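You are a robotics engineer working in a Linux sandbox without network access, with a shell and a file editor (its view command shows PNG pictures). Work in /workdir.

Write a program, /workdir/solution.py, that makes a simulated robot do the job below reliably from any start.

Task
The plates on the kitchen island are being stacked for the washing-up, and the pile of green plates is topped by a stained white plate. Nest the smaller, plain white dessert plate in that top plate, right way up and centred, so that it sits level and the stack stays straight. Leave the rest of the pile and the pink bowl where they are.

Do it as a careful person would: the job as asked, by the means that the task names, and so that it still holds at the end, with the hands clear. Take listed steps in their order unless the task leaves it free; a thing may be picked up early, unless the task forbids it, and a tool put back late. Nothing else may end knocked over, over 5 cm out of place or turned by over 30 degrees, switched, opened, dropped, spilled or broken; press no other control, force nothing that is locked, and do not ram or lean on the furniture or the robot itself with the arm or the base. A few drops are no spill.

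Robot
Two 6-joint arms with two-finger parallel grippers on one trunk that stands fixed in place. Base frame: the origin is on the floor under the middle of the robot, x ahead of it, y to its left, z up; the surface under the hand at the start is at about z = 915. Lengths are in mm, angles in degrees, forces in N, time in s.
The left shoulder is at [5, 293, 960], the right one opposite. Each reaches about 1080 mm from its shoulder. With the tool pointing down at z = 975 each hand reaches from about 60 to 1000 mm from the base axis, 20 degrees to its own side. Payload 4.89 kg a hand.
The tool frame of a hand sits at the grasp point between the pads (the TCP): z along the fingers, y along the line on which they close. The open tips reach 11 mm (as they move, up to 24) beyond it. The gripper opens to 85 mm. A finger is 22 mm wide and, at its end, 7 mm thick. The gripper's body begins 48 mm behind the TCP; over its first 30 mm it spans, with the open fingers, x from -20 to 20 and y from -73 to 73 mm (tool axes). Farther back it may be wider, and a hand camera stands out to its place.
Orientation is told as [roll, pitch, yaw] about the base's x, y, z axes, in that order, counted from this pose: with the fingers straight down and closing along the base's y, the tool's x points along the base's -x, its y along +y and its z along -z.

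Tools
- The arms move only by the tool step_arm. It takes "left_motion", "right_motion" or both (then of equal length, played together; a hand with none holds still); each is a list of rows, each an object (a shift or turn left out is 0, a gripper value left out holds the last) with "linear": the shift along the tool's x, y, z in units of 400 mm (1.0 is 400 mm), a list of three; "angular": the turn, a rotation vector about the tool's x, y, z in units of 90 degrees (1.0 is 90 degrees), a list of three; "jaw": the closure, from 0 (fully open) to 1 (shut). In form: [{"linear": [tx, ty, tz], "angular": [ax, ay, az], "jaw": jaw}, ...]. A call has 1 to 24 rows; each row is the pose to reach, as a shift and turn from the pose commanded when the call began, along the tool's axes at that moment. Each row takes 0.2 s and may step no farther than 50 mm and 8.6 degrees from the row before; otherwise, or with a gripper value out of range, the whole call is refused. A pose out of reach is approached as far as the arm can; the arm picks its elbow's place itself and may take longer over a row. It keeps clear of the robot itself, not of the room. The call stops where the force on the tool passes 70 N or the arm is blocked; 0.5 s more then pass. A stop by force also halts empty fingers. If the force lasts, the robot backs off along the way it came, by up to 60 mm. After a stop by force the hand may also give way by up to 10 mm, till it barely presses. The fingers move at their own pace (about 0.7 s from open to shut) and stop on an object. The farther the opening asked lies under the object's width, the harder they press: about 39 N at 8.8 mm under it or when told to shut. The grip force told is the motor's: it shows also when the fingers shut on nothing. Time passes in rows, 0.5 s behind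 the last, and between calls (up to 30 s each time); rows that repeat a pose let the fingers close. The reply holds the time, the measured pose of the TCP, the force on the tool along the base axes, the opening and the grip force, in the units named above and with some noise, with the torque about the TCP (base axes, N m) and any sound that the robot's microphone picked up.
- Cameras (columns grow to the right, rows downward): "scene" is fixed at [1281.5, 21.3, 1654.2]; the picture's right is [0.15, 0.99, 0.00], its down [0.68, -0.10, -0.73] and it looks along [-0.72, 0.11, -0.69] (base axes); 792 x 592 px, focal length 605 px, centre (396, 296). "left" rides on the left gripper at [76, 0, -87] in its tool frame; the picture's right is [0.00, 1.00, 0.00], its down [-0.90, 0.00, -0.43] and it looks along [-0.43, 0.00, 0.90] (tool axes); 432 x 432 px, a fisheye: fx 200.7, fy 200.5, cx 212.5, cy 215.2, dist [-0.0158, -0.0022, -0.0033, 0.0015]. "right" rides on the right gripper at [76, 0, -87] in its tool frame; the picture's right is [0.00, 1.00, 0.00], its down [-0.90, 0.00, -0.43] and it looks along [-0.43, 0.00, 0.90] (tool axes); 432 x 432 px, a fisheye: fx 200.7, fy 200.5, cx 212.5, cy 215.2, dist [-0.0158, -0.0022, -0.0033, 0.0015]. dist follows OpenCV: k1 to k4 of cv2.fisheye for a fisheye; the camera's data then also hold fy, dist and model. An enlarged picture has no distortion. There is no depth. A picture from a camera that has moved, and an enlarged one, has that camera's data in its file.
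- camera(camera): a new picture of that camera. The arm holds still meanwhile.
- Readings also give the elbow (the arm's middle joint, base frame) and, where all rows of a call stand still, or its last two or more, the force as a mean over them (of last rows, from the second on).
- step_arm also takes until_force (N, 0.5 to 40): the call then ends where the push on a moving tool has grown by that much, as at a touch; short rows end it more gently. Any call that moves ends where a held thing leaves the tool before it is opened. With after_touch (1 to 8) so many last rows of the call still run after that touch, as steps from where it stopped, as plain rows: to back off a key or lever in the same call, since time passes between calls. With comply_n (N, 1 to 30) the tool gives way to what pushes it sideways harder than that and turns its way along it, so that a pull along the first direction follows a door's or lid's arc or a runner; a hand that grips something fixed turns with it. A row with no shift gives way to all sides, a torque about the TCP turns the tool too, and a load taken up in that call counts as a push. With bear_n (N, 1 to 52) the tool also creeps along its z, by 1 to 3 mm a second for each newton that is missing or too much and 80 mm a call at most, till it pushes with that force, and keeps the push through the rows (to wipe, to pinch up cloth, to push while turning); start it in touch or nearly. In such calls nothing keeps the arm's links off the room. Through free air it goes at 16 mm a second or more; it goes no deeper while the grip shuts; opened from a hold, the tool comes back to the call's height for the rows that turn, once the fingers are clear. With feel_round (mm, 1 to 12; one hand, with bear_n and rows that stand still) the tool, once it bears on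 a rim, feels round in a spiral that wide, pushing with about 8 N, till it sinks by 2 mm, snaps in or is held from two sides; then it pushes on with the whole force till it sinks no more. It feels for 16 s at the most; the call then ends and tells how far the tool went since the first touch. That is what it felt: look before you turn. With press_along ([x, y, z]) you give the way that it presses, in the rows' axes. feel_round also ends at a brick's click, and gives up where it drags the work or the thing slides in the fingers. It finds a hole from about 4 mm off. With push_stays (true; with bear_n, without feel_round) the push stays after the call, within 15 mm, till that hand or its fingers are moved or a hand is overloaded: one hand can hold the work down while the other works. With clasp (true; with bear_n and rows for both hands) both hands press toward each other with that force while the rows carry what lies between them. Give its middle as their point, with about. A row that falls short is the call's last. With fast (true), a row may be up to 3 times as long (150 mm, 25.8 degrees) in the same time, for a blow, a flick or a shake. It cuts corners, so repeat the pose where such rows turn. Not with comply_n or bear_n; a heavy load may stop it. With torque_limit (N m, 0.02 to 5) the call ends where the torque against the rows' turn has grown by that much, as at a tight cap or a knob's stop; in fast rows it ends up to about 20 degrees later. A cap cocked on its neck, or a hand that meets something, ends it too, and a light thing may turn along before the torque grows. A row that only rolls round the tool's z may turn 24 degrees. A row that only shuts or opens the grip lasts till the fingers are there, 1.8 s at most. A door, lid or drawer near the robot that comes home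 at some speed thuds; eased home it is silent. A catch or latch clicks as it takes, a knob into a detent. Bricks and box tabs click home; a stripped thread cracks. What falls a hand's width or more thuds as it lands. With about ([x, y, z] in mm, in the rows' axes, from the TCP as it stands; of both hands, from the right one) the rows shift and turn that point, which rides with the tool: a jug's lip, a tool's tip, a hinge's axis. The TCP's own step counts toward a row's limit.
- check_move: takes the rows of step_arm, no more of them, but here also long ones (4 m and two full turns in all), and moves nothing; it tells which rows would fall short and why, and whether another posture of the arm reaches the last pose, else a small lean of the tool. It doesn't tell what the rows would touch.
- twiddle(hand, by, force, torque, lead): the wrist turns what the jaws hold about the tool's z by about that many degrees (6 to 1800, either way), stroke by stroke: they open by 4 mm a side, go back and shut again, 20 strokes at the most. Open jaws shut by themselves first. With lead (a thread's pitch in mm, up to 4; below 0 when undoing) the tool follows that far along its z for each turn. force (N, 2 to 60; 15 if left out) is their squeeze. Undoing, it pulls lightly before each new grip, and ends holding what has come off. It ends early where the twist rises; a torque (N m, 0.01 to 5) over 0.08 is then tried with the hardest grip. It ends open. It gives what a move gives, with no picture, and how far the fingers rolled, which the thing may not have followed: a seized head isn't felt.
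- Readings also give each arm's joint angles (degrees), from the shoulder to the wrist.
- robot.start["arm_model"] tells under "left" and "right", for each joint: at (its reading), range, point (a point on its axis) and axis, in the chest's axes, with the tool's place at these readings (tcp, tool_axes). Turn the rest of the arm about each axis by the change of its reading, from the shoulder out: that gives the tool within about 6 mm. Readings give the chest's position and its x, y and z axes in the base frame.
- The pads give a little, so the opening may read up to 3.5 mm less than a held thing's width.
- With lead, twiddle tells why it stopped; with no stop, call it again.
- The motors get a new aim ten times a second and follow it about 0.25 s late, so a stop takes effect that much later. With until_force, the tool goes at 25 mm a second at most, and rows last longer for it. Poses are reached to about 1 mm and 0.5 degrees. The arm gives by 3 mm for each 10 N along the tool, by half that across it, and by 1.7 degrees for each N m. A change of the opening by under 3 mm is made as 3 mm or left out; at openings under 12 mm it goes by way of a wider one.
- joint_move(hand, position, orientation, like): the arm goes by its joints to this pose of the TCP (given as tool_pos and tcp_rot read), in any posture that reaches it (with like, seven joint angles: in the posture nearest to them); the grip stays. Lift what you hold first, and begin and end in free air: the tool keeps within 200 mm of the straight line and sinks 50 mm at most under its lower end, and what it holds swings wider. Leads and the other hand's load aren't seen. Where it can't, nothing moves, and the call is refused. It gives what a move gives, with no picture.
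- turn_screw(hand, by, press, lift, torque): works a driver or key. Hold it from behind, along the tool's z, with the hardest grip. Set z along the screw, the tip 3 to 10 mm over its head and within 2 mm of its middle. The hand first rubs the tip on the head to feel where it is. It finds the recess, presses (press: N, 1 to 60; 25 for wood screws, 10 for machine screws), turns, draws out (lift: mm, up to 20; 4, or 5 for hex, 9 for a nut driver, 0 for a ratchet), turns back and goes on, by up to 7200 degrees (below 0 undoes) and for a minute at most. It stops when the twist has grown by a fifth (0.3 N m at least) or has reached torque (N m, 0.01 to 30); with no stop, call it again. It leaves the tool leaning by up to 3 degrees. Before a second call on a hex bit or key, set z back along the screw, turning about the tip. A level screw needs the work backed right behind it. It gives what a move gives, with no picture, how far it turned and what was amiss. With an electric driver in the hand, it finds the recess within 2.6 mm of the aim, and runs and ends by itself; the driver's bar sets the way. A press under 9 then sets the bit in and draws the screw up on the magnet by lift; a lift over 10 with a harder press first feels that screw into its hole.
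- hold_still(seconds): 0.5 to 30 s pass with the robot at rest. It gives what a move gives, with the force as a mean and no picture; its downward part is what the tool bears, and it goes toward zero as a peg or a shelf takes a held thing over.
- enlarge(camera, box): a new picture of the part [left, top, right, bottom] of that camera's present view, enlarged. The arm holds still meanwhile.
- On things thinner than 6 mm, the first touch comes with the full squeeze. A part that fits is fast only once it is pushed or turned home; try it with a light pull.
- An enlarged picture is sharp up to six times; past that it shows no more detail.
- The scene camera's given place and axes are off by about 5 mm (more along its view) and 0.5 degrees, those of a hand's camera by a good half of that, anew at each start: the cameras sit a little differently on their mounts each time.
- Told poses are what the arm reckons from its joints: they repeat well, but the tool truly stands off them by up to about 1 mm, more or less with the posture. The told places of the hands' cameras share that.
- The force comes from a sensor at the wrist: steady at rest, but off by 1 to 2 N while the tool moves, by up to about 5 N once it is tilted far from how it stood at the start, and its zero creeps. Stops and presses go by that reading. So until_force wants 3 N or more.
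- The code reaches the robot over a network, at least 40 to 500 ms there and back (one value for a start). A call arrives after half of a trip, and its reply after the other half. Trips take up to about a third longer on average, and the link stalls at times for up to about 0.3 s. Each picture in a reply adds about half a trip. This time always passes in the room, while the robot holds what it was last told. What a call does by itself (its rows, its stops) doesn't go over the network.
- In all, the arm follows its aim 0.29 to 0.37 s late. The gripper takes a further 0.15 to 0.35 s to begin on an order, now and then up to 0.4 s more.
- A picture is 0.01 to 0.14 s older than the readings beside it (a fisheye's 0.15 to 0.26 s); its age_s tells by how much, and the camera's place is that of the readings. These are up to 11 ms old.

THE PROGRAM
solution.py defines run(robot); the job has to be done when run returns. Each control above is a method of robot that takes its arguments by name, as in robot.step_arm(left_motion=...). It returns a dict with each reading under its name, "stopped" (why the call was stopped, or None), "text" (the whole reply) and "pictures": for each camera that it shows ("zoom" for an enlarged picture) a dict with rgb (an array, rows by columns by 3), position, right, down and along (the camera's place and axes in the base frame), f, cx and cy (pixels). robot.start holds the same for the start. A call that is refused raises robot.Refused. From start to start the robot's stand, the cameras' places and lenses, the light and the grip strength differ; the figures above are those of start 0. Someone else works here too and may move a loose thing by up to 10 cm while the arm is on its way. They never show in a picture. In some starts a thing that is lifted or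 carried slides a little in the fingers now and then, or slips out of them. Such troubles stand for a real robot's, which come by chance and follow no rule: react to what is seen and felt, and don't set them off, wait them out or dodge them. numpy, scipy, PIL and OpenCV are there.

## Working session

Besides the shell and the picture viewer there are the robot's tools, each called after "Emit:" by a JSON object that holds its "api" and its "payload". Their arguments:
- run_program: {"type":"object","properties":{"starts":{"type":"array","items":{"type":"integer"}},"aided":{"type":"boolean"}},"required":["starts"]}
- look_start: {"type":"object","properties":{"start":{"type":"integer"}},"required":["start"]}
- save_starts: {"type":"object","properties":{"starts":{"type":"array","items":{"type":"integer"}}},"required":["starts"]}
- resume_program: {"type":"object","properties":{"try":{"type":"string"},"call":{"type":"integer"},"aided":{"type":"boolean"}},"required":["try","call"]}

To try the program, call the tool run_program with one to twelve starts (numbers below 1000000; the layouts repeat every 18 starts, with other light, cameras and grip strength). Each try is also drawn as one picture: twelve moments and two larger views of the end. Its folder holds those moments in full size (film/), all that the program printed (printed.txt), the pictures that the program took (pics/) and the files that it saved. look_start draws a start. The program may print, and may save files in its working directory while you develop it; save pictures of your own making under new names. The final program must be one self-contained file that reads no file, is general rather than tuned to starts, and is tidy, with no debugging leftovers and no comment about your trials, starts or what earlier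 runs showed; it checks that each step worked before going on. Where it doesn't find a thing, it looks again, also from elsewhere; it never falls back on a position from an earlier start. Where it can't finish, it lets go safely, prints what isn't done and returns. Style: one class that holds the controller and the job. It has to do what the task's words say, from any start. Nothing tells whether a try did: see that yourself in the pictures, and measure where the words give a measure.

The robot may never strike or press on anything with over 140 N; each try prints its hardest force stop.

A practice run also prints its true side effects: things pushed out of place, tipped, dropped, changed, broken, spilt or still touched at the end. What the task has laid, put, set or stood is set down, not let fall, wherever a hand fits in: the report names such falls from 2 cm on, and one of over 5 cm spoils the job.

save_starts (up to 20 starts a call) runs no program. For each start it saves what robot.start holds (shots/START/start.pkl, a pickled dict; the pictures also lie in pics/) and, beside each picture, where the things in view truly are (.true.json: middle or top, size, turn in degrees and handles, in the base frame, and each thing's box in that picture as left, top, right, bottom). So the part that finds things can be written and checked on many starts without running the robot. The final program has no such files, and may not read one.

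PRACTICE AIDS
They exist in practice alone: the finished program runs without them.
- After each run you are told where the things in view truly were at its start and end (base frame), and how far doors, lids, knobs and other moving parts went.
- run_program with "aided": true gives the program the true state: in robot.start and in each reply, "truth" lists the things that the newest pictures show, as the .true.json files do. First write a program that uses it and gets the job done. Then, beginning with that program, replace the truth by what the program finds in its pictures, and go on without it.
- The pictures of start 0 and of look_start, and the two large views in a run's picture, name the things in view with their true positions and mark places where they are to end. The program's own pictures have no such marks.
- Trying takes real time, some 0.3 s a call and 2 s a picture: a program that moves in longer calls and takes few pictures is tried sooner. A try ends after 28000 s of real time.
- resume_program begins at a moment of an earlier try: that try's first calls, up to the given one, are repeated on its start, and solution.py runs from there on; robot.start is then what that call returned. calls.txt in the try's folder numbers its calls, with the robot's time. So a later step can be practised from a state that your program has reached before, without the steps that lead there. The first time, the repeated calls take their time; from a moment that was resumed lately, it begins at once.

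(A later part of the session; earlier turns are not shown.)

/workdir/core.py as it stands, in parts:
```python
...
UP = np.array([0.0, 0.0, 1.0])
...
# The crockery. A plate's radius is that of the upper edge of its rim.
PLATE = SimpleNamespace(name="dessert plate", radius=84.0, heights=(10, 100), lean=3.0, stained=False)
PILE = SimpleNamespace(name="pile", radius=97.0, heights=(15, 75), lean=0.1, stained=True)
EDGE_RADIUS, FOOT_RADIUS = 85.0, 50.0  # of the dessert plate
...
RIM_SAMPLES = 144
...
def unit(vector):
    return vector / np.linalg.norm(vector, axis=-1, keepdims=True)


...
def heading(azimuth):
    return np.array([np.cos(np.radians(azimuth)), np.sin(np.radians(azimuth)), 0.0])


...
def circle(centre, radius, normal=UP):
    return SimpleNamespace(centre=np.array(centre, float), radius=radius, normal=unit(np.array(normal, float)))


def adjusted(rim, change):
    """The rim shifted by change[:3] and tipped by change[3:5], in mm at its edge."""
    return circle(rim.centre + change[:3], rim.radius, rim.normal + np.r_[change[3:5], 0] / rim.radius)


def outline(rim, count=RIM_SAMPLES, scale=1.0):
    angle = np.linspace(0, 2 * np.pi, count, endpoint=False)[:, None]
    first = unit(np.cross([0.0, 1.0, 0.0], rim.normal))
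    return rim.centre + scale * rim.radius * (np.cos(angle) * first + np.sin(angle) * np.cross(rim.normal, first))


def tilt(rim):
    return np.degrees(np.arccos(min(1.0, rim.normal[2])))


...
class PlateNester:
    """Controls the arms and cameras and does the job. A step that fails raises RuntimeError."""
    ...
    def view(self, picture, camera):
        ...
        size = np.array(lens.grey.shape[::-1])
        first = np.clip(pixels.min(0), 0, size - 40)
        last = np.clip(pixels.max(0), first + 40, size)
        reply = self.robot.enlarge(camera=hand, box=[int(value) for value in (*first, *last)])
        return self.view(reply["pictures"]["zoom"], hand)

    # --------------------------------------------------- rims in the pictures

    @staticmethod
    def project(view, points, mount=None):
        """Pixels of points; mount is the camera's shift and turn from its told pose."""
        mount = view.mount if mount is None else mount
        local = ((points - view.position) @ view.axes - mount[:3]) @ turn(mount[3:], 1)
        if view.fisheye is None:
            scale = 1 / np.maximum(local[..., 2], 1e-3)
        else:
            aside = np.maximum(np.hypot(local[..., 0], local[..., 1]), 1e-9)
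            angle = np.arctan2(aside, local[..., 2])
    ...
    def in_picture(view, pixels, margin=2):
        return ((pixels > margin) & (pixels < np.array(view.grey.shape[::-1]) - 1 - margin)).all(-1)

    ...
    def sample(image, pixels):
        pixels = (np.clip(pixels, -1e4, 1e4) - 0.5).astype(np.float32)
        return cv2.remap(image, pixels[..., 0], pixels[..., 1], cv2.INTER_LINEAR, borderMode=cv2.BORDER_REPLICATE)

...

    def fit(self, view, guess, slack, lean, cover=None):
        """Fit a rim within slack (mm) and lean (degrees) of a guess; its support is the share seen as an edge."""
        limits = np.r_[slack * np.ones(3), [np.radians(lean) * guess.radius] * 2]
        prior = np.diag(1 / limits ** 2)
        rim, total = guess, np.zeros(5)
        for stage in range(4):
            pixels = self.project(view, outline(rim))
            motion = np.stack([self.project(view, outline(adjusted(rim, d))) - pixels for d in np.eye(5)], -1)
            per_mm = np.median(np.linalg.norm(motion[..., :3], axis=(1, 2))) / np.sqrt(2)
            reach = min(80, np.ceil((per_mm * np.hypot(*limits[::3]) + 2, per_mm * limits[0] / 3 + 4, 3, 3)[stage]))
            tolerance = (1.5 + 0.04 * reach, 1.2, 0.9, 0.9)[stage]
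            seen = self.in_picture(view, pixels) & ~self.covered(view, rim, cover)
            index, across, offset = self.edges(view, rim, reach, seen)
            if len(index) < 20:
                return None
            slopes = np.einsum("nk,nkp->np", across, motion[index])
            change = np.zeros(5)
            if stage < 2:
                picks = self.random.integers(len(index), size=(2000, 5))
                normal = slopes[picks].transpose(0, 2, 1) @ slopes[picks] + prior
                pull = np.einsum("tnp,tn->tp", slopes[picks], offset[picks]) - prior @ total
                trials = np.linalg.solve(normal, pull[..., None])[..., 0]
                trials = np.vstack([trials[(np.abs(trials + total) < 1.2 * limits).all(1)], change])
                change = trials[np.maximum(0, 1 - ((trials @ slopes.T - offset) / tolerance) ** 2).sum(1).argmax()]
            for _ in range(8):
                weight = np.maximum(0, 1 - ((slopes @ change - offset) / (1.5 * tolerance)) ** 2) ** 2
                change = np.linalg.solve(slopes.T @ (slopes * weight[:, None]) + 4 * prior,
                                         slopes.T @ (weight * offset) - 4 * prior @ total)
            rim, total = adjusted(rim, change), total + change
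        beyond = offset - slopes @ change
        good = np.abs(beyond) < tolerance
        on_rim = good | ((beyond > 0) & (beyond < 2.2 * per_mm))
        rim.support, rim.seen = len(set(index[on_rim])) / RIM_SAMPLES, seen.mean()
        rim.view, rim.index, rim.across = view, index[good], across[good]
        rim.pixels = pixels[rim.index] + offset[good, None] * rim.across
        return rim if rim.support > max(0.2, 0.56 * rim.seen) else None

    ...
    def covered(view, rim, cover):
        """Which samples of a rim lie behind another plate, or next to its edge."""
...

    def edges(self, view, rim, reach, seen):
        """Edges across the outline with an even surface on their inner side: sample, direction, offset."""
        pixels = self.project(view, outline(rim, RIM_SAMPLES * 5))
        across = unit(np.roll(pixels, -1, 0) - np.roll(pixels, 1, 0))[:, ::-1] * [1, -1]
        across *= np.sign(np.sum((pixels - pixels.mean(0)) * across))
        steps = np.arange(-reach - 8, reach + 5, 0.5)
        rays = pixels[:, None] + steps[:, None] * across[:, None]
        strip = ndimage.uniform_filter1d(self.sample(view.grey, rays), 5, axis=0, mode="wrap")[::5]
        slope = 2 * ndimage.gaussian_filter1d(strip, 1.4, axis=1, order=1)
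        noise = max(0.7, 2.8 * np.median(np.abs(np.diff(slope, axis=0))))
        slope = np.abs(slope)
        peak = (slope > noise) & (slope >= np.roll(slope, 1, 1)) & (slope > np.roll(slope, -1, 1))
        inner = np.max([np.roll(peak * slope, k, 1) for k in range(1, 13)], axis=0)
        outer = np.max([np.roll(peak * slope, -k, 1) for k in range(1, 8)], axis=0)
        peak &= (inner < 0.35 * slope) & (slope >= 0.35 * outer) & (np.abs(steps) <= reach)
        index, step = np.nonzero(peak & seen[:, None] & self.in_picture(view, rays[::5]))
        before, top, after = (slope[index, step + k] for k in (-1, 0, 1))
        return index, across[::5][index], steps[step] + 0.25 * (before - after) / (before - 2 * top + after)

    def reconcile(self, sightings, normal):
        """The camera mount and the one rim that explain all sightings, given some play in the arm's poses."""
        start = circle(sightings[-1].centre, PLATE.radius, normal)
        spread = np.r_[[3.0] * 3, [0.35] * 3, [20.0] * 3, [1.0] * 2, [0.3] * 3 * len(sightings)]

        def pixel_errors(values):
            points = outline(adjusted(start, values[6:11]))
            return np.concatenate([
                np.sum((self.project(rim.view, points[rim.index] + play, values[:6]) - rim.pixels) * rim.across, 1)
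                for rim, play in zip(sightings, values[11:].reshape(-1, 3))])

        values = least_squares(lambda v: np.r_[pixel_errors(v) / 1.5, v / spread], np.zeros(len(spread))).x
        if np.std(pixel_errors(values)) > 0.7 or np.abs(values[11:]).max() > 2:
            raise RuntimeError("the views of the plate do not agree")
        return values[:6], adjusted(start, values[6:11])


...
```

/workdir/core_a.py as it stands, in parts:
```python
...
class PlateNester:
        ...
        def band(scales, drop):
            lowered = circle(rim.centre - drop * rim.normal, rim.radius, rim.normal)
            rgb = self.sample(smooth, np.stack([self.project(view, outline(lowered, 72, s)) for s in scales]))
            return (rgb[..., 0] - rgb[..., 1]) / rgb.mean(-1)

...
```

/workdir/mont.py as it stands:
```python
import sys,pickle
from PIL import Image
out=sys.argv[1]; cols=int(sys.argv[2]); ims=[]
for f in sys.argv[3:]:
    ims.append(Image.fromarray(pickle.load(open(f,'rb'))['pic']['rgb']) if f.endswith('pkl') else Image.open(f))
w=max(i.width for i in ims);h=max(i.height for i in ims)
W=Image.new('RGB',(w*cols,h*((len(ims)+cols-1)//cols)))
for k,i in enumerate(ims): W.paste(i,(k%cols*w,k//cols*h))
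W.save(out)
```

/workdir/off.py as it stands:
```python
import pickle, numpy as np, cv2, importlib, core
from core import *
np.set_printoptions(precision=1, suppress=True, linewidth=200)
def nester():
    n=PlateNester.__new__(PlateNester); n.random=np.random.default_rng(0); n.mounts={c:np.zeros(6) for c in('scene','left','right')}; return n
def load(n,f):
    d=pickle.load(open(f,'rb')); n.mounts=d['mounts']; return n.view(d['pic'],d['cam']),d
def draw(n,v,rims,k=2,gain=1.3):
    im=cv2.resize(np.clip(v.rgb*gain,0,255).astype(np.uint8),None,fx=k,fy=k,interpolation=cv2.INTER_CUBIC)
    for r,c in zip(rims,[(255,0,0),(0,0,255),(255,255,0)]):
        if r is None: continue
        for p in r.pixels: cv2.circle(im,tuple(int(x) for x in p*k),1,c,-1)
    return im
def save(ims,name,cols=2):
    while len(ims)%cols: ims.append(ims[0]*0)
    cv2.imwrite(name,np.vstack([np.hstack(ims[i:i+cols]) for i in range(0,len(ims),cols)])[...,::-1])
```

```bash
cd /workdir && for s in 4 5; do echo == $s; grep -v '^ ' runs/014_start$s/log.txt | awk '/SETBACK the plate has moved/{print p3; print p2; print p1; print} {p3=p2; p2=p1; p1=$0}' | cut -c1-175 | head -12; done; for s in 1 2 3; do echo == $s; awk '/DROPPED/{f=1} f' runs/014_start$s/log.txt | grep -v '^ '| head -9 | cut -c1-175; done; python3 mont.py m1.png 3 $(for s in 1 2 3 4; do ls runs/014_start$s/film/* | tail -1; done) ; ls runs/014_start1/film
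```

```text
== 4
FIT p07 r84.0 [968.2 162.6 984.1] d[ 0.4 -2.1  2.5] tilt0.3 sup0.97/1.00 err[-0.9 -0.3 -1.9] ttilt0
FIT p08 r84.0 [967.9 163.2 984.1] d[ 0.1 -1.6  2.5] tilt0.4 sup0.99/1.00 err[-1.1  0.2 -1.9] ttilt0
FIT p09 r84.0 [965.3 163.3 983.5] d[-2.4 -1.5  1.9] tilt0.7 sup0.90/1.00 err[-3.8  0.3 -2.5] ttilt0
SETBACK the plate has moved [([969.0, 163.0, 976.0], 0), ([757.0, -78.0, 945.0], 0), ([969.0, 163.0, 946.0], 0)]
RECON [ 1.6  0.1  0.  -0.  -0.1  0.1] [805.5  -1.8 973.1] tilt0.3 err[-0.6  1.2 -2.9] ttilt0
GRIP -45.0 10 pitch15.3 cost-7.0
FIT p32 r84.0 [804.4  -2.2 976.2] d[-1.  -0.3  3.1] tilt1.6 sup0.86/1.00 err[-1.8  0.9  0.2] ttilt0
SETBACK the plate has moved [([806.0, -3.0, 966.0], 0), ([756.0, -78.0, 945.0], 0), ([969.0, 163.0, 946.0], 0)]
RECON [ 1.6 -0.1  0.2 -0.  -0.1  0.1] [805.6  -2.1 972.8] tilt0.3 err[-0.4  0.9 -3.2] ttilt0
GRIP -45.0 10 pitch15.3 cost-7.0
FIT p40 r84.0 [804.7  -2.5 975.9] d[-0.9 -0.5  3.1] tilt1.6 sup0.85/1.00 err[-1.6  0.5 -0.1] ttilt0
SETBACK the plate has moved [([806.0, -3.0, 966.0], 0), ([756.0, -78.0, 945.0], 0), ([969.0, 163.0, 946.0], 0)]
== 5
RECON [ 1.1  1.6 -2.1  0.2  0.  -0. ] [897.7 163.2 983.4] tilt0.2 err[-0.3  0.2 -2.6] ttilt0
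GRIP -45.0 10 pitch15.2 cost-7.0
FIT p10 r84.0 [894.8 160.9 986.1] d[-2.9 -2.2  2.7] tilt1.2 sup0.86/1.00 err[-3.4 -2.   0.1] ttilt0
SETBACK the plate has moved [([898.0, 163.0, 976.0], 0), ([686.0, -78.0, 945.0], 0), ([898.0, 163.0, 946.0], 0)]
RECON [ 0.9  0.7 -2.   0.   0.1  0. ] [897.8 163.1 983.1] tilt0.4 err[-0.3  0.2 -2.9] ttilt0
GRIP -45.0 10 pitch15.3 cost-7.0
FIT p18 r84.0 [895.2 161.  985.4] d[-2.6 -2.2  2.3] tilt1.2 sup0.85/1.00 err[-3.  -2.  -0.6] ttilt0
SETBACK the plate has moved [([898.0, 163.0, 976.0], 0), ([686.0, -78.0, 945.0], 0), ([898.0, 163.0, 946.0], 0)]
== 1
DROPPED 0.22
SETBACK the plate is not in the fingers [([790.0, 68.0, 943.0], 23), ([686.0, -78.0, 945.0], 0), ([899.0, 163.0, 946.0], 0)]
FIT p16 r84.0 none
FIND p17 dessert plate [940.9 192.3 945.4] tilt0.0 sup0.65/1.00 err[150.9 124.3  -7.6] ttilt23
FIT p18 r84.0 [940.1 192.6 944. ] d[-0.8  0.2 -1.4] tilt0.8 sup0.79/1.00 err[150.  124.7  -9. ] ttilt23
FIT p19 r97.0 [684.7 -80.2 955. ] d[-0.1  0.   0. ] tilt0.3 sup0.95/1.00 err[-1.3 -2.2 -1. ] ttiltNone
FIT p20 r84.0 none
SETBACK the left camera does not see the plate [([790.0, 68.0, 943.0], 23), ([686.0, -78.0, 945.0], 0), ([899.0, 163.0, 946.0], 0)]
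FIT p21 r84.0 [940.4 192.8 943.8] d[ 0.4  0.2 -0.3] tilt0.8 sup0.78/1.00 err[150.3 124.8  -9.2] ttilt23
== 2
DROPPED 0.42
SETBACK the plate is not in the fingers [([828.0, 24.0, 942.0], 22), ([721.0, -113.0, 945.0], 0), ([934.0, 128.0, 946.0], 0)]
FIT p16 r84.0 none
FIND p17 dessert plate [977.7 159.2 945.7] tilt0.1 sup0.75/1.00 err[149.7 135.2  -6.3] ttilt22
FIT p18 r84.0 [978.8 156.6 944.2] d[ 1.1 -2.6 -1.6] tilt0.7 sup0.81/1.00 err[150.7 132.7  -7.8] ttilt22
FIT p19 r97.0 [ 721.  -114.5  954.7] d[-0.3 -0.1  0.2] tilt0.1 sup0.92/1.00 err[ 0.  -1.5 -1.3] ttiltNone
FIT p20 r84.0 none
SETBACK the left camera does not see the plate [([828.0, 24.0, 942.0], 22), ([721.0, -113.0, 945.0], 0), ([934.0, 128.0, 946.0], 0)]
FIT p21 r84.0 [977.8 156.6 944.5] d[-1.  -0.   0.3] tilt0.7 sup0.83/1.00 err[149.7 132.7  -7.5] ttilt22
== 3
DROPPED 0.55
SETBACK the plate is not in the fingers [([822.0, 89.0, 936.0], 13), ([721.0, -43.0, 945.0], 0), ([933.0, 198.0, 946.0], 0)]
FIT p16 r84.0 none
FIND p17 dessert plate [979.1 232.4 947.7] tilt0.1 sup0.74/1.00 err[157.1 143.4   1.7] ttilt13
FIT p18 r84.0 [980.8 230.7 945.3] d[ 1.7 -1.7 -2.4] tilt0.7 sup0.91/1.00 err[158.7 141.8  -0.7] ttilt13
FIT p19 r97.0 [720.7 -44.  956.1] d[-0.5 -0.7  0.3] tilt0.3 sup0.91/1.00 err[-0.3 -1.   0.1] ttiltNone
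FIT p20 r84.0 none
SETBACK the left camera does not see the plate [([822.0, 89.0, 936.0], 13), ([721.0, -43.0, 945.0], 0), ([933.0, 198.0, 946.0], 0)]
FIT p21 r84.0 [979.8 230.5 946. ] d[-1.  -0.2  0.7] tilt0.7 sup0.88/1.00 err[157.7 141.6   0. ] ttilt13
00_0s.png
01_4s.png
02_9s.png
03_22s.png
04_34s.png
05_46s.png
06_51s.png
07_63s.png
08_77s.png
09_90s.png
10_98s.png
11_107s.png
```

```bash
cd /workdir && cat > t5.py <<'EOF'
from off import *
n=nester(); ims=[]
for f,c in (('runs/014_start5/p09.pkl',[897.7,163.2,983.4]),('runs/014_start5/p10.pkl',[897.7,163.2,983.4]),('runs/014_start4/p32.pkl',[805.5,-1.8,973.1]),('runs/014_start1/p17.pkl',None),('runs/014_start2/p17.pkl',None),('runs/014_start3/p17.pkl',None)):
    v,d=load(n,f); r=n.fit(v,circle(c,84),12,3) if c else None
    if c: print([ (n.fit(v,circle(c,84),12,3).centre-c) for _ in range(4)])
    ims.append(cv2.resize(draw(n,v,[r],k=2),(560,560),interpolation=cv2.INTER_AREA))
save(ims,'m0.png',3)
EOF
python3 t5.py
```

```text
[array([ 0.5,  0.7, -2.9]), array([ 0.5,  0.7, -2.9]), array([ 0.5,  0.7, -2.9]), array([ 0.5,  0.7, -2.9])]
[array([-2.9, -2.2,  2.7]), array([-2.9, -2.2,  2.7]), array([-2.9, -2.2,  2.7]), array([-2.9, -2.3,  2.7])]
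[array([-1. , -0.4,  3.1]), array([-1. , -0.4,  3.1]), array([-1. , -0.4,  3.1]), array([-1. , -0.4,  3.1])]
```

View /workdir/m0.png

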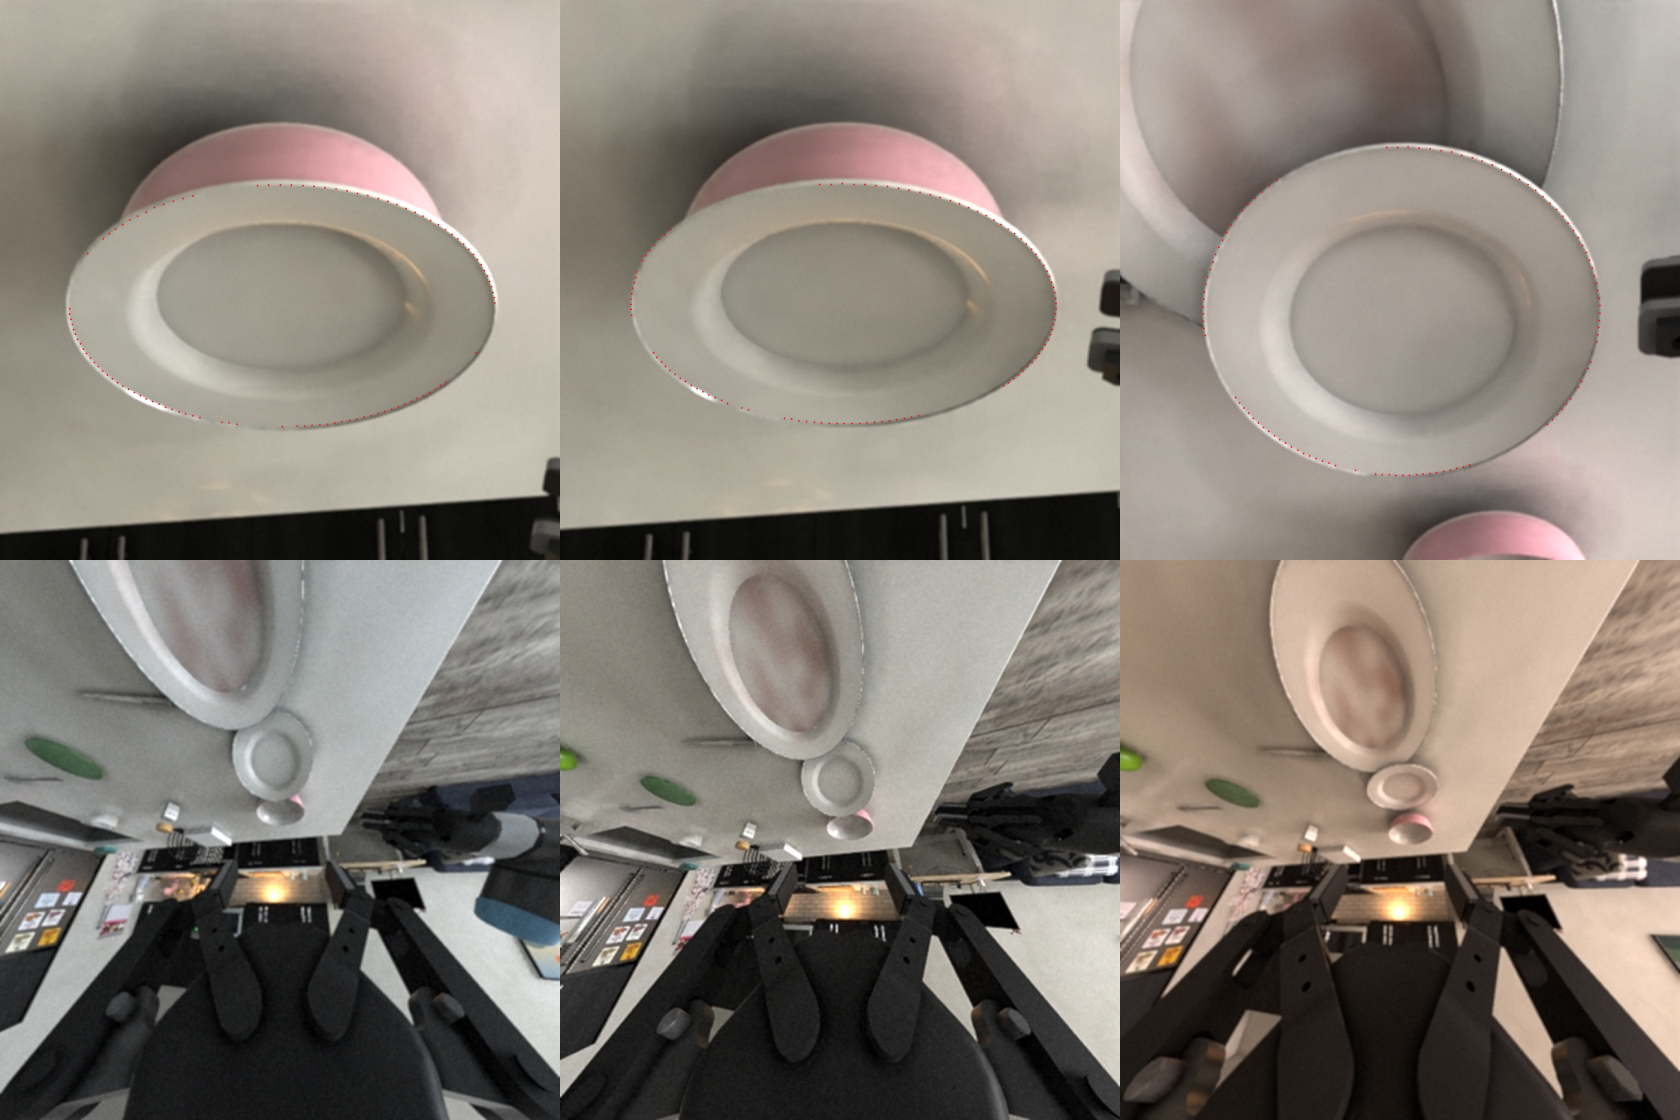

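```bash
cd /workdir && cat > t10.py <<'EOF'
from off import *
n=nester(); rows=[]
for f,c,R in (('runs/014_start5/p09.pkl',[898,164,981],84),('runs/014_start4/p32.pkl',[805.5,-1.8,973.1],84),('runs/014_start4/p09.pkl',[966,163,983],84),('runs/014_start4/p05.pkl',[968,163,984],84),('runs/014_start4/p08.pkl',[968,163,984],84),('runs/014_start1/p19.pkl',[684.7,-80.2,955],97),('runs/012_start2/p17.pkl',[720,-112,959],84)):
    v,d=load(n,f); r=n.fit(v,circle(c,R),12,3)
    pts=outline(r,720); px=n.project(v,pts); ac=unit(np.roll(px,-1,0)-np.roll(px,1,0))[:,::-1]*[1,-1]; ac*=np.sign(np.sum((px-px.mean(0))*ac))
    ray=unit(pts-v.position); out=unit(pts-r.centre); k=np.argmin((ray*out).sum(1))
    per=v.focal[0]/np.linalg.norm(pts-v.position,axis=1)
    st=np.linspace(-4,6,100); strip=n.sample(v.grey,px[:,None]+(st[None,:]*per[:,None])[...,None]*ac[:,None])
    strip=np.roll(strip,360-k,0); strip=ndimage.uniform_filter1d(strip,5,axis=0); g=np.clip(128+2.5*(strip-strip[:,:10].mean(1,keepdims=True)),0,255).T
    im=cv2.resize(np.dstack([g]*3).astype(np.uint8),(1440,120)); im[48,::12]=(255,0,0); im[60,::24]=(0,0,255); im[72,::24]=(0,160,0); im[-2:]=(255,255,0); rows.append(im)
    print(f,'elev',np.degrees(np.arcsin(-unit(r.centre-v.position)@r.normal)).round(),'px/mm',per.mean().round(2))
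save(rows,'m0.png',1)
EOF
python3 t10.py
```

```text
runs/014_start5/p09.pkl elev 33.0 px/mm 1.87
runs/014_start4/p32.pkl elev 52.0 px/mm 1.69
runs/014_start4/p09.pkl elev 29.0 px/mm 1.92
runs/014_start4/p05.pkl elev 41.0 px/mm 1.84
runs/014_start4/p08.pkl elev 24.0 px/mm 1.42
runs/014_start1/p19.pkl elev 57.0 px/mm 1.35
runs/012_start2/p17.pkl elev 56.0 px/mm 1.37
```

View /workdir/m0.png

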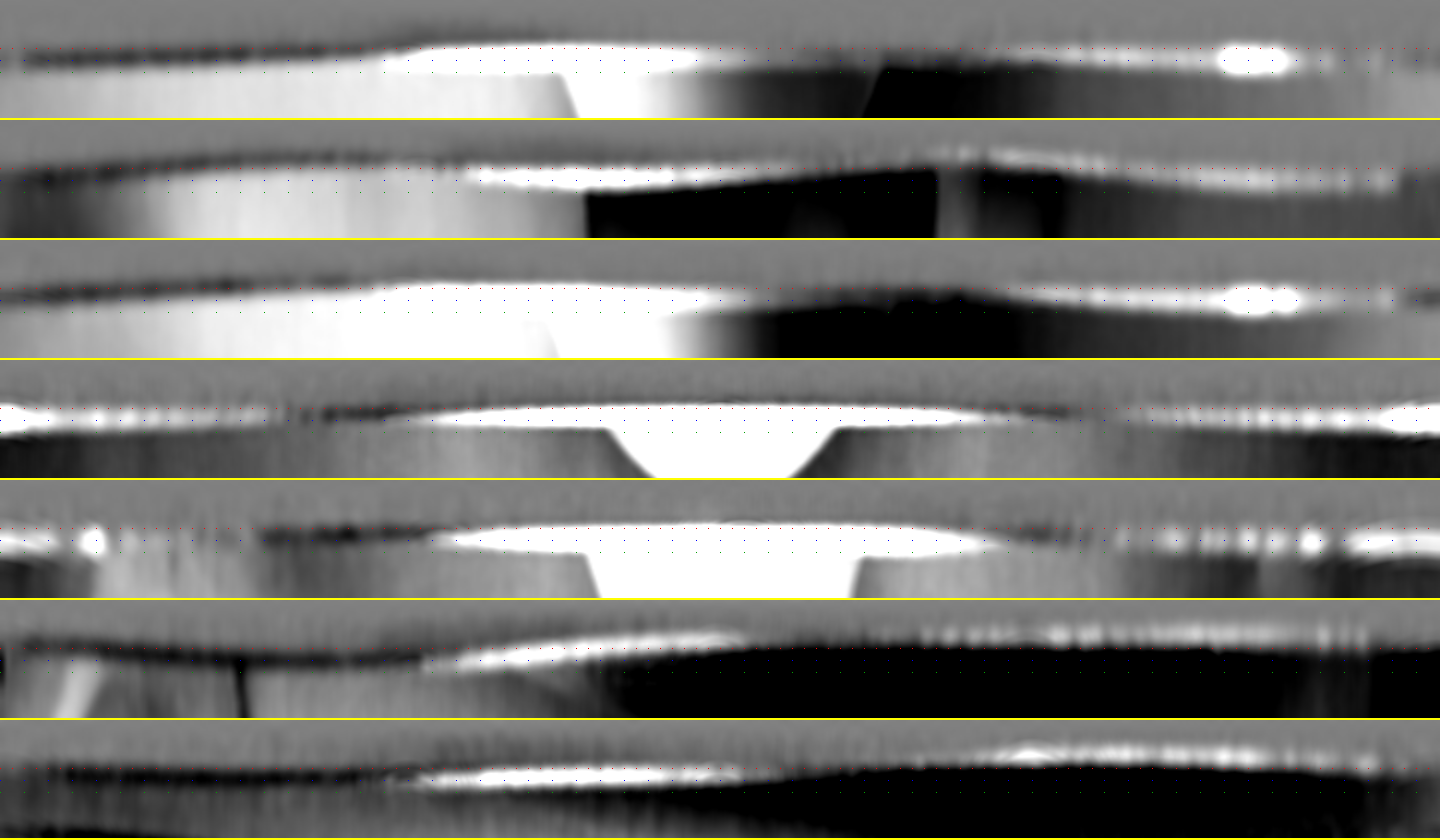

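```bash
cd /workdir && cp core.py core_a.py && python3 - <<'EOF'
s=open('core.py').read()
def between(a,b,new):
    global s
    i=s.index(a); j=s.index(b); s=s[:i]+new+s[j:]
between("    def fit(self","    @staticmethod\n    def covered",'''    def fit(self, view, guess, slack, lean, cover=None):
        """The rim within slack (mm) and lean (degrees) of a guess, or None if too little of it shows."""
        limits = np.r_[slack * np.ones(3), [np.radians(lean) * guess.radius] * 2]
        prior = np.diag(4 / limits ** 2)
        rim, total = guess, np.zeros(5)
        for stage in range(4):
            pixels = self.project(view, outline(rim))
            motion = np.stack([self.project(view, outline(adjusted(rim, d))) - pixels for d in np.eye(5)], -1)
            per_mm = np.median(np.linalg.norm(motion[..., :3], axis=(1, 2))) / np.sqrt(2)
            reach = min(80, np.ceil((per_mm * np.hypot(*limits[::3]) + 2, per_mm * limits[0] / 3 + 4, 4, 4)[stage]))
            seen = self.in_picture(view, pixels) & ~self.covered(view, rim, cover)
            index, across, offset, paired = self.edges(view, rim, reach, seen)
            if len(index) < 20:
                return None
            tolerance = (1.5 + 0.04 * reach, 1.2, 0.9, 0.9)[stage] + 0.8 * per_mm * ~paired
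            slopes = np.einsum("nk,nkp->np", across, motion[index])
            change = np.zeros(5)
            if stage < 2:
                picks = self.random.integers(len(index), size=(2000, 5))
                stiffness = slopes[picks].transpose(0, 2, 1) @ slopes[picks] + prior / 4
                pull = np.einsum("tnp,tn->tp", slopes[picks], offset[picks]) - prior @ total / 4
                trials = np.linalg.solve(stiffness, pull[..., None])[..., 0]
                trials = np.vstack([trials[(np.abs(trials + total) < 1.2 * limits).all(1)], change])
                change = trials[np.maximum(0, 1 - ((trials @ slopes.T - offset) / tolerance) ** 2).sum(1).argmax()]
            for _ in range(8):
                weight = (np.maximum(0, 1 - ((slopes @ change - offset) / (1.5 * tolerance)) ** 2) / tolerance) ** 2
                change = np.linalg.solve(slopes.T @ (slopes * weight[:, None]) + prior,
                                         slopes.T @ (weight * offset) - prior @ total)
            rim, total = adjusted(rim, change), total + change
        good = np.abs(slopes @ change - offset) < tolerance
        rim.support, rim.seen = len(set(index[good])) / RIM_SAMPLES, seen.mean()
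        rim.view, rim.index, rim.across, rim.tolerance = view, index[good], across[good], tolerance[good]
        rim.pixels = pixels[rim.index] + offset[good, None] * rim.across
        return rim if rim.support > max(0.2, 0.56 * rim.seen) else None

''')
between("    def edges(self","    def reconcile(",'''    def edges(self, view, rim, reach, seen):
        """Where an even surface ends, on rays across the outline: sample, direction, offset, paired.

        A rim shows as a thin light or dark band. Where both its edges show (paired), the offset is their middle.
        """
        pixels = self.project(view, outline(rim, RIM_SAMPLES * 5))
        across = unit(np.roll(pixels, -1, 0) - np.roll(pixels, 1, 0))[:, ::-1] * [1, -1]
        across *= np.sign(np.sum((pixels - pixels.mean(0)) * across))
        steps = np.arange(-reach - 8, reach + 7, 0.5)
        rays = pixels[:, None] + steps[:, None] * across[:, None]
        strip = ndimage.uniform_filter1d(self.sample(view.grey, rays), 5, axis=0, mode="wrap")[::5]
        slope = 2 * ndimage.gaussian_filter1d(strip, 1.4, axis=1, order=1)
        noise = max(0.7, 2.8 * np.median(np.abs(np.diff(slope, axis=0))))
        size = np.abs(slope)
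        before, after = np.roll(size, 1, 1), np.roll(size, -1, 1)
        peaks = size * ((size > noise) & (size >= before) & (size > after))
        place = steps + 0.25 * (before - after) / np.minimum(before - 2 * size + after, -1e-6)
        inner = np.max([np.roll(peaks, k, 1) for k in range(1, 13)], axis=0)
        outer = np.max([np.roll(peaks, -k, 1) for k in range(1, 8)], axis=0)
        first = (inner < 0.35 * peaks) & (peaks >= 0.35 * outer) & (np.abs(steps) <= reach)
        index, step = np.nonzero(first & seen[:, None] & self.in_picture(view, rays[::5]))
        following = index[:, None], step[:, None] + np.arange(11)
        opposite = peaks[following] * (slope[following] * slope[index, step, None] < 0)
        paired = opposite.max(1) > 0.25 * peaks[index, step]
        offset = (place[index, step] + place[index, step + paired * opposite.argmax(1)]) / 2
        return index, across[::5][index], offset, paired

''')
a='''                np.sum((self.project(rim.view, points[rim.index] + play, values[:6]) - rim.pixels) * rim.across, 1)
'''
assert a in s
s=s.replace(a,a+"                / rim.tolerance\n")
open('core.py','w').write(s)
EOF
cat > t11.py <<'EOF'
from off import *
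import glob,core_a,sys
def exact(c,o):
    c=np.array(c,float); k=np.round((c[:2]-o[:2])/35.355); return np.r_[np.array(o[:2])+k*35.355,o[2]]
D=[]
for run in sorted(glob.glob('runs/01[1-4]_*')):
    n=nester(); L=[];Rr=[];N=[];S0=[]
    fs=sorted(glob.glob(run+'/p*.pkl'),key=lambda f:int(f.split('/p')[-1][:-4]))
    for f in fs:
        d=pickle.load(open(f,'rb'))
        if d['cam']=='scene': continue
        v=n.view(d['pic'],d['cam']); t=d['truth'].get(('snack plate',False)); s=d['truth'].get(('lunch plate',False))
        if t is None or s is None: continue
        look=v.position+v.axes[:,2]*300
        if t['centre'][2]==976 and t['tilt']==0:
            P=exact(t['centre'],[933.3,162.6,985]); 
            if n.in_picture(v,n.project(v,outline(circle(P,84)))).all() and v.focal[0]>350: (L if d['cam']=='left' else Rr).append(v)
        if t['centre'][2]==950 and d['cam']=='right' and v.focal[0]>300 and n.in_picture(v,n.project(v,outline(circle(t['centre'],97)))).all(): N.append((v,np.array(t['centre'])+[0,0,10],np.array(s['centre'])+[0,0,10]))
        S=np.array(s['centre'])+[0,0,10]
        if d['cam']=='right' and np.linalg.norm(np.array(t['centre'])-S)>250 and v.focal[0]>300 and n.in_picture(v,n.project(v,outline(circle(S,97)))).all(): S0.append(v)
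    D.append((run,P,L[:4],Rr[:5],N[:1],S0[:2]))
pickle.dump(D,open('reg.pkl','wb')); print([(len(d[2]),len(d[3]),len(d[4]),len(d[5])) for d in D])
EOF
python3 t11.py; cat > t12.py <<'EOF'
from off import *
import core_a
D=pickle.load(open('reg.pkl','rb')); h=heading(-45); l=heading(45); rng=np.random.default_rng(0)
for mod,R,RP in ((core_a,84,97),(core,84.6,97.6),(core,84.9,97.9)):
    mod.PLATE.radius=R
    n=mod.PlateNester.__new__(mod.PlateNester); n.random=np.random.default_rng(0)
    E=[];rep=[];dist=[];nest=[];sup=[];tl=[];nt=[]
    for run,P,L,Rr,N,S0 in D:
        rims=[n.fit(v,circle(P+rng.uniform(-4,4,3),R),18,1.5) for v in L]
        m,r=n.reconcile(rims,UP); e=r.centre-P; E.append([e@h,e@l,e[2],tilt(r),m[2]])
        rr=[n.fit(v,circle(P+rng.uniform(-4,4,3),R),12,3) for v in Rr]; c=np.array([x.centre for x in rr]); rep.append(np.linalg.norm(c[:,None]-c,axis=2).max()); sup+=[x.support for x in rr+rims]; tl+=[tilt(x) for x in rr]
        dist.append((c.mean(0)-P)@unit(P-Rr[0].position))
        for v,p,s in N:
            a=n.fit(v,circle(p,R),10,5); b=n.fit(S0[-1],circle(s,RP),20,.1); u=n.fit(v,b,np.array([5,5,.2]),.1,a)
            nest.append(a.centre-(u or b).centre-(p-s)); nt.append(tilt(a))
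    E=np.array(E); nest=np.array(nest); np.set_printoptions(precision=2)
    print(R,'bundle',E.mean(0),E.std(0),'\n  repeat',np.round(np.sort(rep),1).tolist(),'\n  depth',np.mean(dist).round(1),'tilt',np.percentile(tl,[50,100]),'sup',np.percentile(sup,[0,5,50]),'nest',nest.mean(0),nest.std(0),'tilt',np.percentile(nt,[50,100]))
EOF
python3 t12.py
```

```text
[(3, 4, 1, 2), (3, 4, 1, 2), (3, 4, 1, 2), (3, 4, 1, 2), (3, 4, 1, 2), (3, 4, 1, 2), (3, 4, 1, 2), (4, 5, 1, 2), (3, 4, 1, 2), (3, 4, 1, 2), (3, 4, 1, 2), (3, 4, 0, 2), (3, 4, 1, 2), (3, 4, 0, 2), (3, 4, 0, 2), (3, 4, 0, 2), (4, 5, 0, 2), (4, 5, 1, 2)]
84 bundle [-0.13  0.05 -2.1   0.29 -0.43] [0.88 0.88 0.73 0.09 2.98] 
  repeat [0.3, 0.6, 0.6, 0.6, 0.6, 0.8, 0.9, 0.9, 1.0, 1.0, 1.2, 1.3, 1.4, 1.7, 2.7, 2.7, 2.8, 3.3] 
  depth 2.1 tilt [0.49 0.83] sup [0.81 0.87 0.95] nest [-0.25 -0.59  0.37] [0.6  0.81 0.73] tilt [0.97 1.3 ]
84.6 bundle [-0.11 -0.06 -1.71  0.14 -0.08] [0.89 0.88 0.68 0.08 2.98] 
  repeat [0.3, 0.4, 0.4, 0.4, 0.5, 0.5, 0.6, 0.8, 0.8, 0.8, 0.8, 1.0, 1.0, 1.1, 1.1, 1.3, 1.5, 1.8] 
  depth 2.2 tilt [0.13 0.5 ] sup [0.88 0.91 0.99] nest [-0.03 -0.43  0.06] [0.49 0.43 0.43] tilt [0.22 0.59]
84.9 bundle [-0.06 -0.06 -1.91  0.14 -0.88] [0.89 0.88 0.68 0.08 2.99] 
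  repeat [0.3, 0.4, 0.4, 0.4, 0.4, 0.5, 0.6, 0.7, 0.7, 0.8, 0.8, 0.9, 1.0, 1.1, 1.1, 1.3, 1.6, 1.8] 
  depth 3.7 tilt [0.13 0.5 ] sup [0.88 0.91 0.99] nest [ 0.04 -0.39 -0.04] [0.49 0.43 0.43] tilt [0.2  0.59]
```

```bash
cd /workdir && python3 - <<'EOF'
s=open('core.py').read()
def rep(a,b,k=1):
    global s
    assert s.count(a)==k,(s.count(a),a)
    s=s.replace(a,b)
rep("radius=84.0","radius=84.6"); rep("radius=97.0","radius=97.6")
open('core.py','w').write(s)
EOF
cat > t13.py <<'EOF'
from off import *
n=nester(); np.set_printoptions(precision=3)
def stats(r):
    sm=ndimage.gaussian_filter(r.view.rgb.astype(np.float32),(1,1,0))+1
    def band(scales,drop):
        lo=circle(r.centre-drop*r.normal,r.radius,r.normal); rgb=n.sample(sm,np.stack([n.project(r.view,outline(lo,72,s)) for s in scales])); return (rgb[...,0]-rgb[...,1])/rgb.mean(-1),rgb.mean(-1)
    (fl,fb),(fg,gb),(rim,_)=band(np.linspace(.05,.42,8),17),band((.8,.86,.92),3),band((1,),0)
    w=n.fit(r.view,circle(r.centre-17*r.normal,47,r.normal),4,.2)
    return [np.percentile(fl,80)-np.median(fg),np.median(rim)-np.median(fg),np.median(fb)/np.median(gb),w.support if w else 0]
for f,c in (('014_start1/p18',[940,192.6,944]),('014_start2/p18',[978.8,156.6,944]),('014_start3/p18',[980.8,230.7,945])):
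    v,d=load(n,'runs/'+f+'.pkl'); r=n.fit(v,circle(c,84.6),12,3); print('bowl',r and r.support,r and np.array(stats(r)))
D=pickle.load(open('reg.pkl','rb')); A=[];B=[];C=[]
for run,P,L,Rr,N,S0 in D:
    A.append(stats(n.fit(Rr[0],circle(P,84.6),12,3)))
    for v,p,s in N: B.append(stats(n.fit(v,circle(p,84.6),10,5))); C.append(stats(n.fit(S0[0],circle(s,97.6),20,.1)))
for k,X in (('plate',A),('nested',B),('pile',C)): print(k,np.min(X,0),np.max(X,0))
EOF
python3 t13.py
```

```text
bowl 0.8680555555555556 [0.024 0.16  0.894 0.   ]
bowl 0.8888888888888888 [0.018 0.15  0.854 0.   ]
bowl 0.8888888888888888 [0.018 0.154 0.859 0.   ]
plate [ 0.002 -0.007  0.9    0.   ] [0.009 0.003 0.962 0.66 ]
nested [ 0.    -0.007  0.938  0.   ] [ 0.011 -0.001  0.98   0.639]
pile [ 0.074 -0.009  0.84   0.   ] [ 0.088 -0.003  0.873  0.   ]
```

```bash
cd /workdir && awk '/DROPPED/{f=1} f' runs/014_start5/log.txt | grep -v ' l \[' | grep -v 'w85' | cut -c1-150 | head -42; awk '/DROPPED/{f=1} f' runs/014_start0/log.txt | grep -E 'SETB|GRIP|HOLD|RECON' | cut -c1-150
```

```text
DROPPED 0.9
SETBACK the plate is not in the fingers [([692.0, -43.0, 957.0], 8), ([686.0, -78.0, 945.0], 0), ([898.0, 163.0, 946.0], 0)]
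FIT p32 r84.0 none
FIND p33 dessert plate [691.6 -44.9 966.9] tilt11.4 sup0.88/1.00 err[ 0.  -0.   0.1] ttilt8
FIT p34 r84.0 [691.3 -45.4 966.5] d[-0.2 -0.5 -0.3] tilt7.5 sup0.98/1.00 err[-0.6 -1.1 -0.4] ttilt8
FIT p35 r97.0 [685.7 -78.8 954.5] d[-0.1  0.1  0.2] tilt0.1 sup0.49/0.56 err[-0.3 -0.8 -1.5] ttiltNone
FIT p36 r84.0 [691.4 -45.5 966.1] d[ 0.1 -0.1 -0.5] tilt7.3 sup0.97/1.00 err[-0.6 -1.2 -0.8] ttilt8
FIT p36 r97.0 [685.6 -78.9 954.3] d[-0.1 -0.1 -0. ] tilt0.1 sup0.50/0.57 err[-0.4 -0.9 -1.7] ttiltNone
 step t124.5 r [691.0, -43.7, 1064.3] [-0.2, 0.2, 28.8] F[0.2, -0.1, 0.0] w0.0 
 step t125.9 r [691.4, -43.5, 985.3] [0.3, -0.1, 28.7] F[-0.2, 0.0, 0.2] w0.0 
 step t128.0 r [691.7, -43.4, 976.0] [0.2, -0.2, 28.7] F[-0.3, 0.1, 1.1] w0.0 stopped in row 7 (right hand): the force on the tool changed by as much 
 step t132.0 r [686.4, -74.6, 969.7] [0.0, -0.3, 29.1] F[1.6, 4.2, 9.1] w0.0 
 step t133.4 r [686.0, -76.0, 1059.8] [-0.2, 0.3, 28.9] F[-0.5, 0.0, 0.3] w0.0 
FIT p37 r84.0 [688.1 -66.6 961.3] d[ 2.6 12.3 -4.8] tilt1.4 sup0.95/1.00 err[-0.9 -1.3 -0.7] ttilt2
FIT p37 r97.0 [684.8 -79.4 954.3] d[-0.9 -0.6 -0. ] tilt0.1 sup0.40/0.52 err[-1.2 -1.4 -1.7] ttiltNone
 step t139.6 r [687.9, -66.3, 1064.4] [0.1, 0.2, 28.4] F[-0.1, 0.0, -0.5] w0.0 
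 step t141.0 r [688.1, -66.1, 980.2] [0.1, 0.1, 28.4] F[-0.2, 0.0, 0.1] w0.0 
 step t143.3 r [688.5, -66.0, 970.3] [0.1, -0.1, 28.5] F[0.3, 0.2, 0.6] w0.0 stopped in row 9 (right hand): the force on the tool changed by as much a
 step t145.8 r [685.0, -77.0, 969.6] [0.0, -0.7, 28.6] F[0.9, 4.8, 8.9] w0.0 
 step t147.2 r [685.8, -78.4, 1059.2] [-0.2, 0.6, 28.5] F[-0.3, 0.2, -0.7] w0.0 
 step t149.6 r [685.9, -78.3, 1059.3] [-0.2, 0.6, 28.5] F[-0.3, 0.1, -0.6] w84.9 
 step t151.6 r [626.8, -111.0, 1151.5] [0.1, -21.3, 28.5] F[-0.4, 0.4, 0.6] w84.9 
FIT p38 r84.0 [688.3 -66.8 961.2] d[ 3.6 12.6 -0.1] tilt1.4 sup0.99/1.00 err[-0.7 -1.5 -0.8] ttilt2
FIT p38 r97.0 [685.  -79.5 954.3] d[-0.7 -0.8 -0. ] tilt0.1 sup0.39/0.52 err[-1.  -1.5 -1.7] ttiltNone
 step t154.1 r [687.7, -66.1, 1064.2] [-0.1, 0.3, 28.8] F[-0.5, 0.2, 0.4] w0.0 
 step t155.5 r [688.7, -66.2, 980.0] [0.0, -0.2, 28.3] F[-0.2, 0.0, 0.0] w0.0 
 step t157.8 r [689.0, -66.0, 970.4] [0.0, -0.1, 28.3] F[-0.5, 0.3, 1.1] w0.0 stopped in row 9 (right hand): the force on the tool changed by as much 
 step t160.2 r [686.0, -76.8, 969.5] [0.3, -0.8, 28.9] F[1.4, 5.8, 11.1] w0.0 
 step t161.7 r [687.0, -78.0, 1060.0] [-0.2, 1.0, 28.6] F[-0.1, 0.0, 0.0] w0.0 
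 step t164.1 r [687.0, -77.9, 1060.0] [-0.2, 1.0, 28.6] F[0.0, -0.3, -0.4] w84.9 
 step t166.0 r [626.5, -110.8, 1151.1] [-0.1, -21.4, 28.6] F[-0.3, 0.5, 0.7] w84.9 
FIT p39 r84.0 [688.4 -66.8 961.3] d[ 3.5 12.7  0.1] tilt1.4 sup1.00/1.00 err[-0.5 -1.6 -0.7] ttilt2
FIT p39 r97.0 [685.  -79.5 954.3] d[-0.7 -0.8 -0. ] tilt0.1 sup0.40/0.52 err[-1.  -0.5 -1.7] ttiltNone
 step t168.5 r [687.9, -66.3, 1064.3] [0.2, 0.3, 28.5] F[0.0, -0.2, 0.5] w0.0 
 step t169.9 r [689.3, -66.8, 980.2] [-0.2, 0.0, 28.5] F[0.2, 0.0, 0.1] w0.0 
 step t172.3 r [688.9, -66.2, 970.2] [-0.2, -0.1, 28.5] F[-0.1, 0.1, 0.2] w0.0 stopped in row 9 (right hand): the force on the tool changed by as much
 step t174.7 r [685.6, -76.7, 969.6] [0.3, -0.8, 28.7] F[1.3, 5.6, 10.0] w0.0 
 step t176.1 r [686.3, -78.7, 1059.1] [0.0, 0.7, 28.6] F[-0.2, -0.1, 0.4] w0.0 
FIT p40 r84.0 [688.5 -66.9 961.2] d[ 3.5 12.6 -0.1] tilt1.5 sup0.97/1.00 err[-0.4 -0.6 -0.8] ttilt2
FIT p40 r97.0 [685.1 -79.6 954.3] d[-0.6 -0.8 -0. ] tilt0.1 sup0.38/0.52 err[-0.9 -0.6 -1.7] ttiltNone
SETBACK the plate stays 13.1 mm off centre, tilted 1.5 degrees [([689.0, -66.0, 952.0], 2), ([686.0, -79.0, 945.0], 0), ([898.0, 163.0, 946.0], 0)]
FIT p41 r84.0 [687.9 -66.6 961.2] d[-0.6  0.3  0. ] tilt2.0 sup0.78/1.00 err[-0.8 -0.4 -0.8] ttilt2
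SETBACK the plate is not in the fingers [([947.0, 184.0, 982.0], 12), ([757.0, -78.0, 945.0], 0), ([969.0, 162.0, 946.0], 0)]
RECON [ 3.4 -1.9  1.3 -0.4 -0.7  0.2] [949.6 183.1 989.4] tilt12.7 err[ 1.1  0.7 -2.4] ttilt12
GRIP -45.0 22.0 pitch27.6 cost-19.1
HOLD depth 21.3 pitch 15.1 [ -2.6 -19.   84.3]
HOLD depth 18.0 pitch 15.4 [ -1.  -17.5  88.2]
HOLD depth 18.6 pitch 15.4 [  0.7 -19.5  87. ]
HOLD depth 18.2 pitch 15.8 [  0.3 -19.7  87.4]
```

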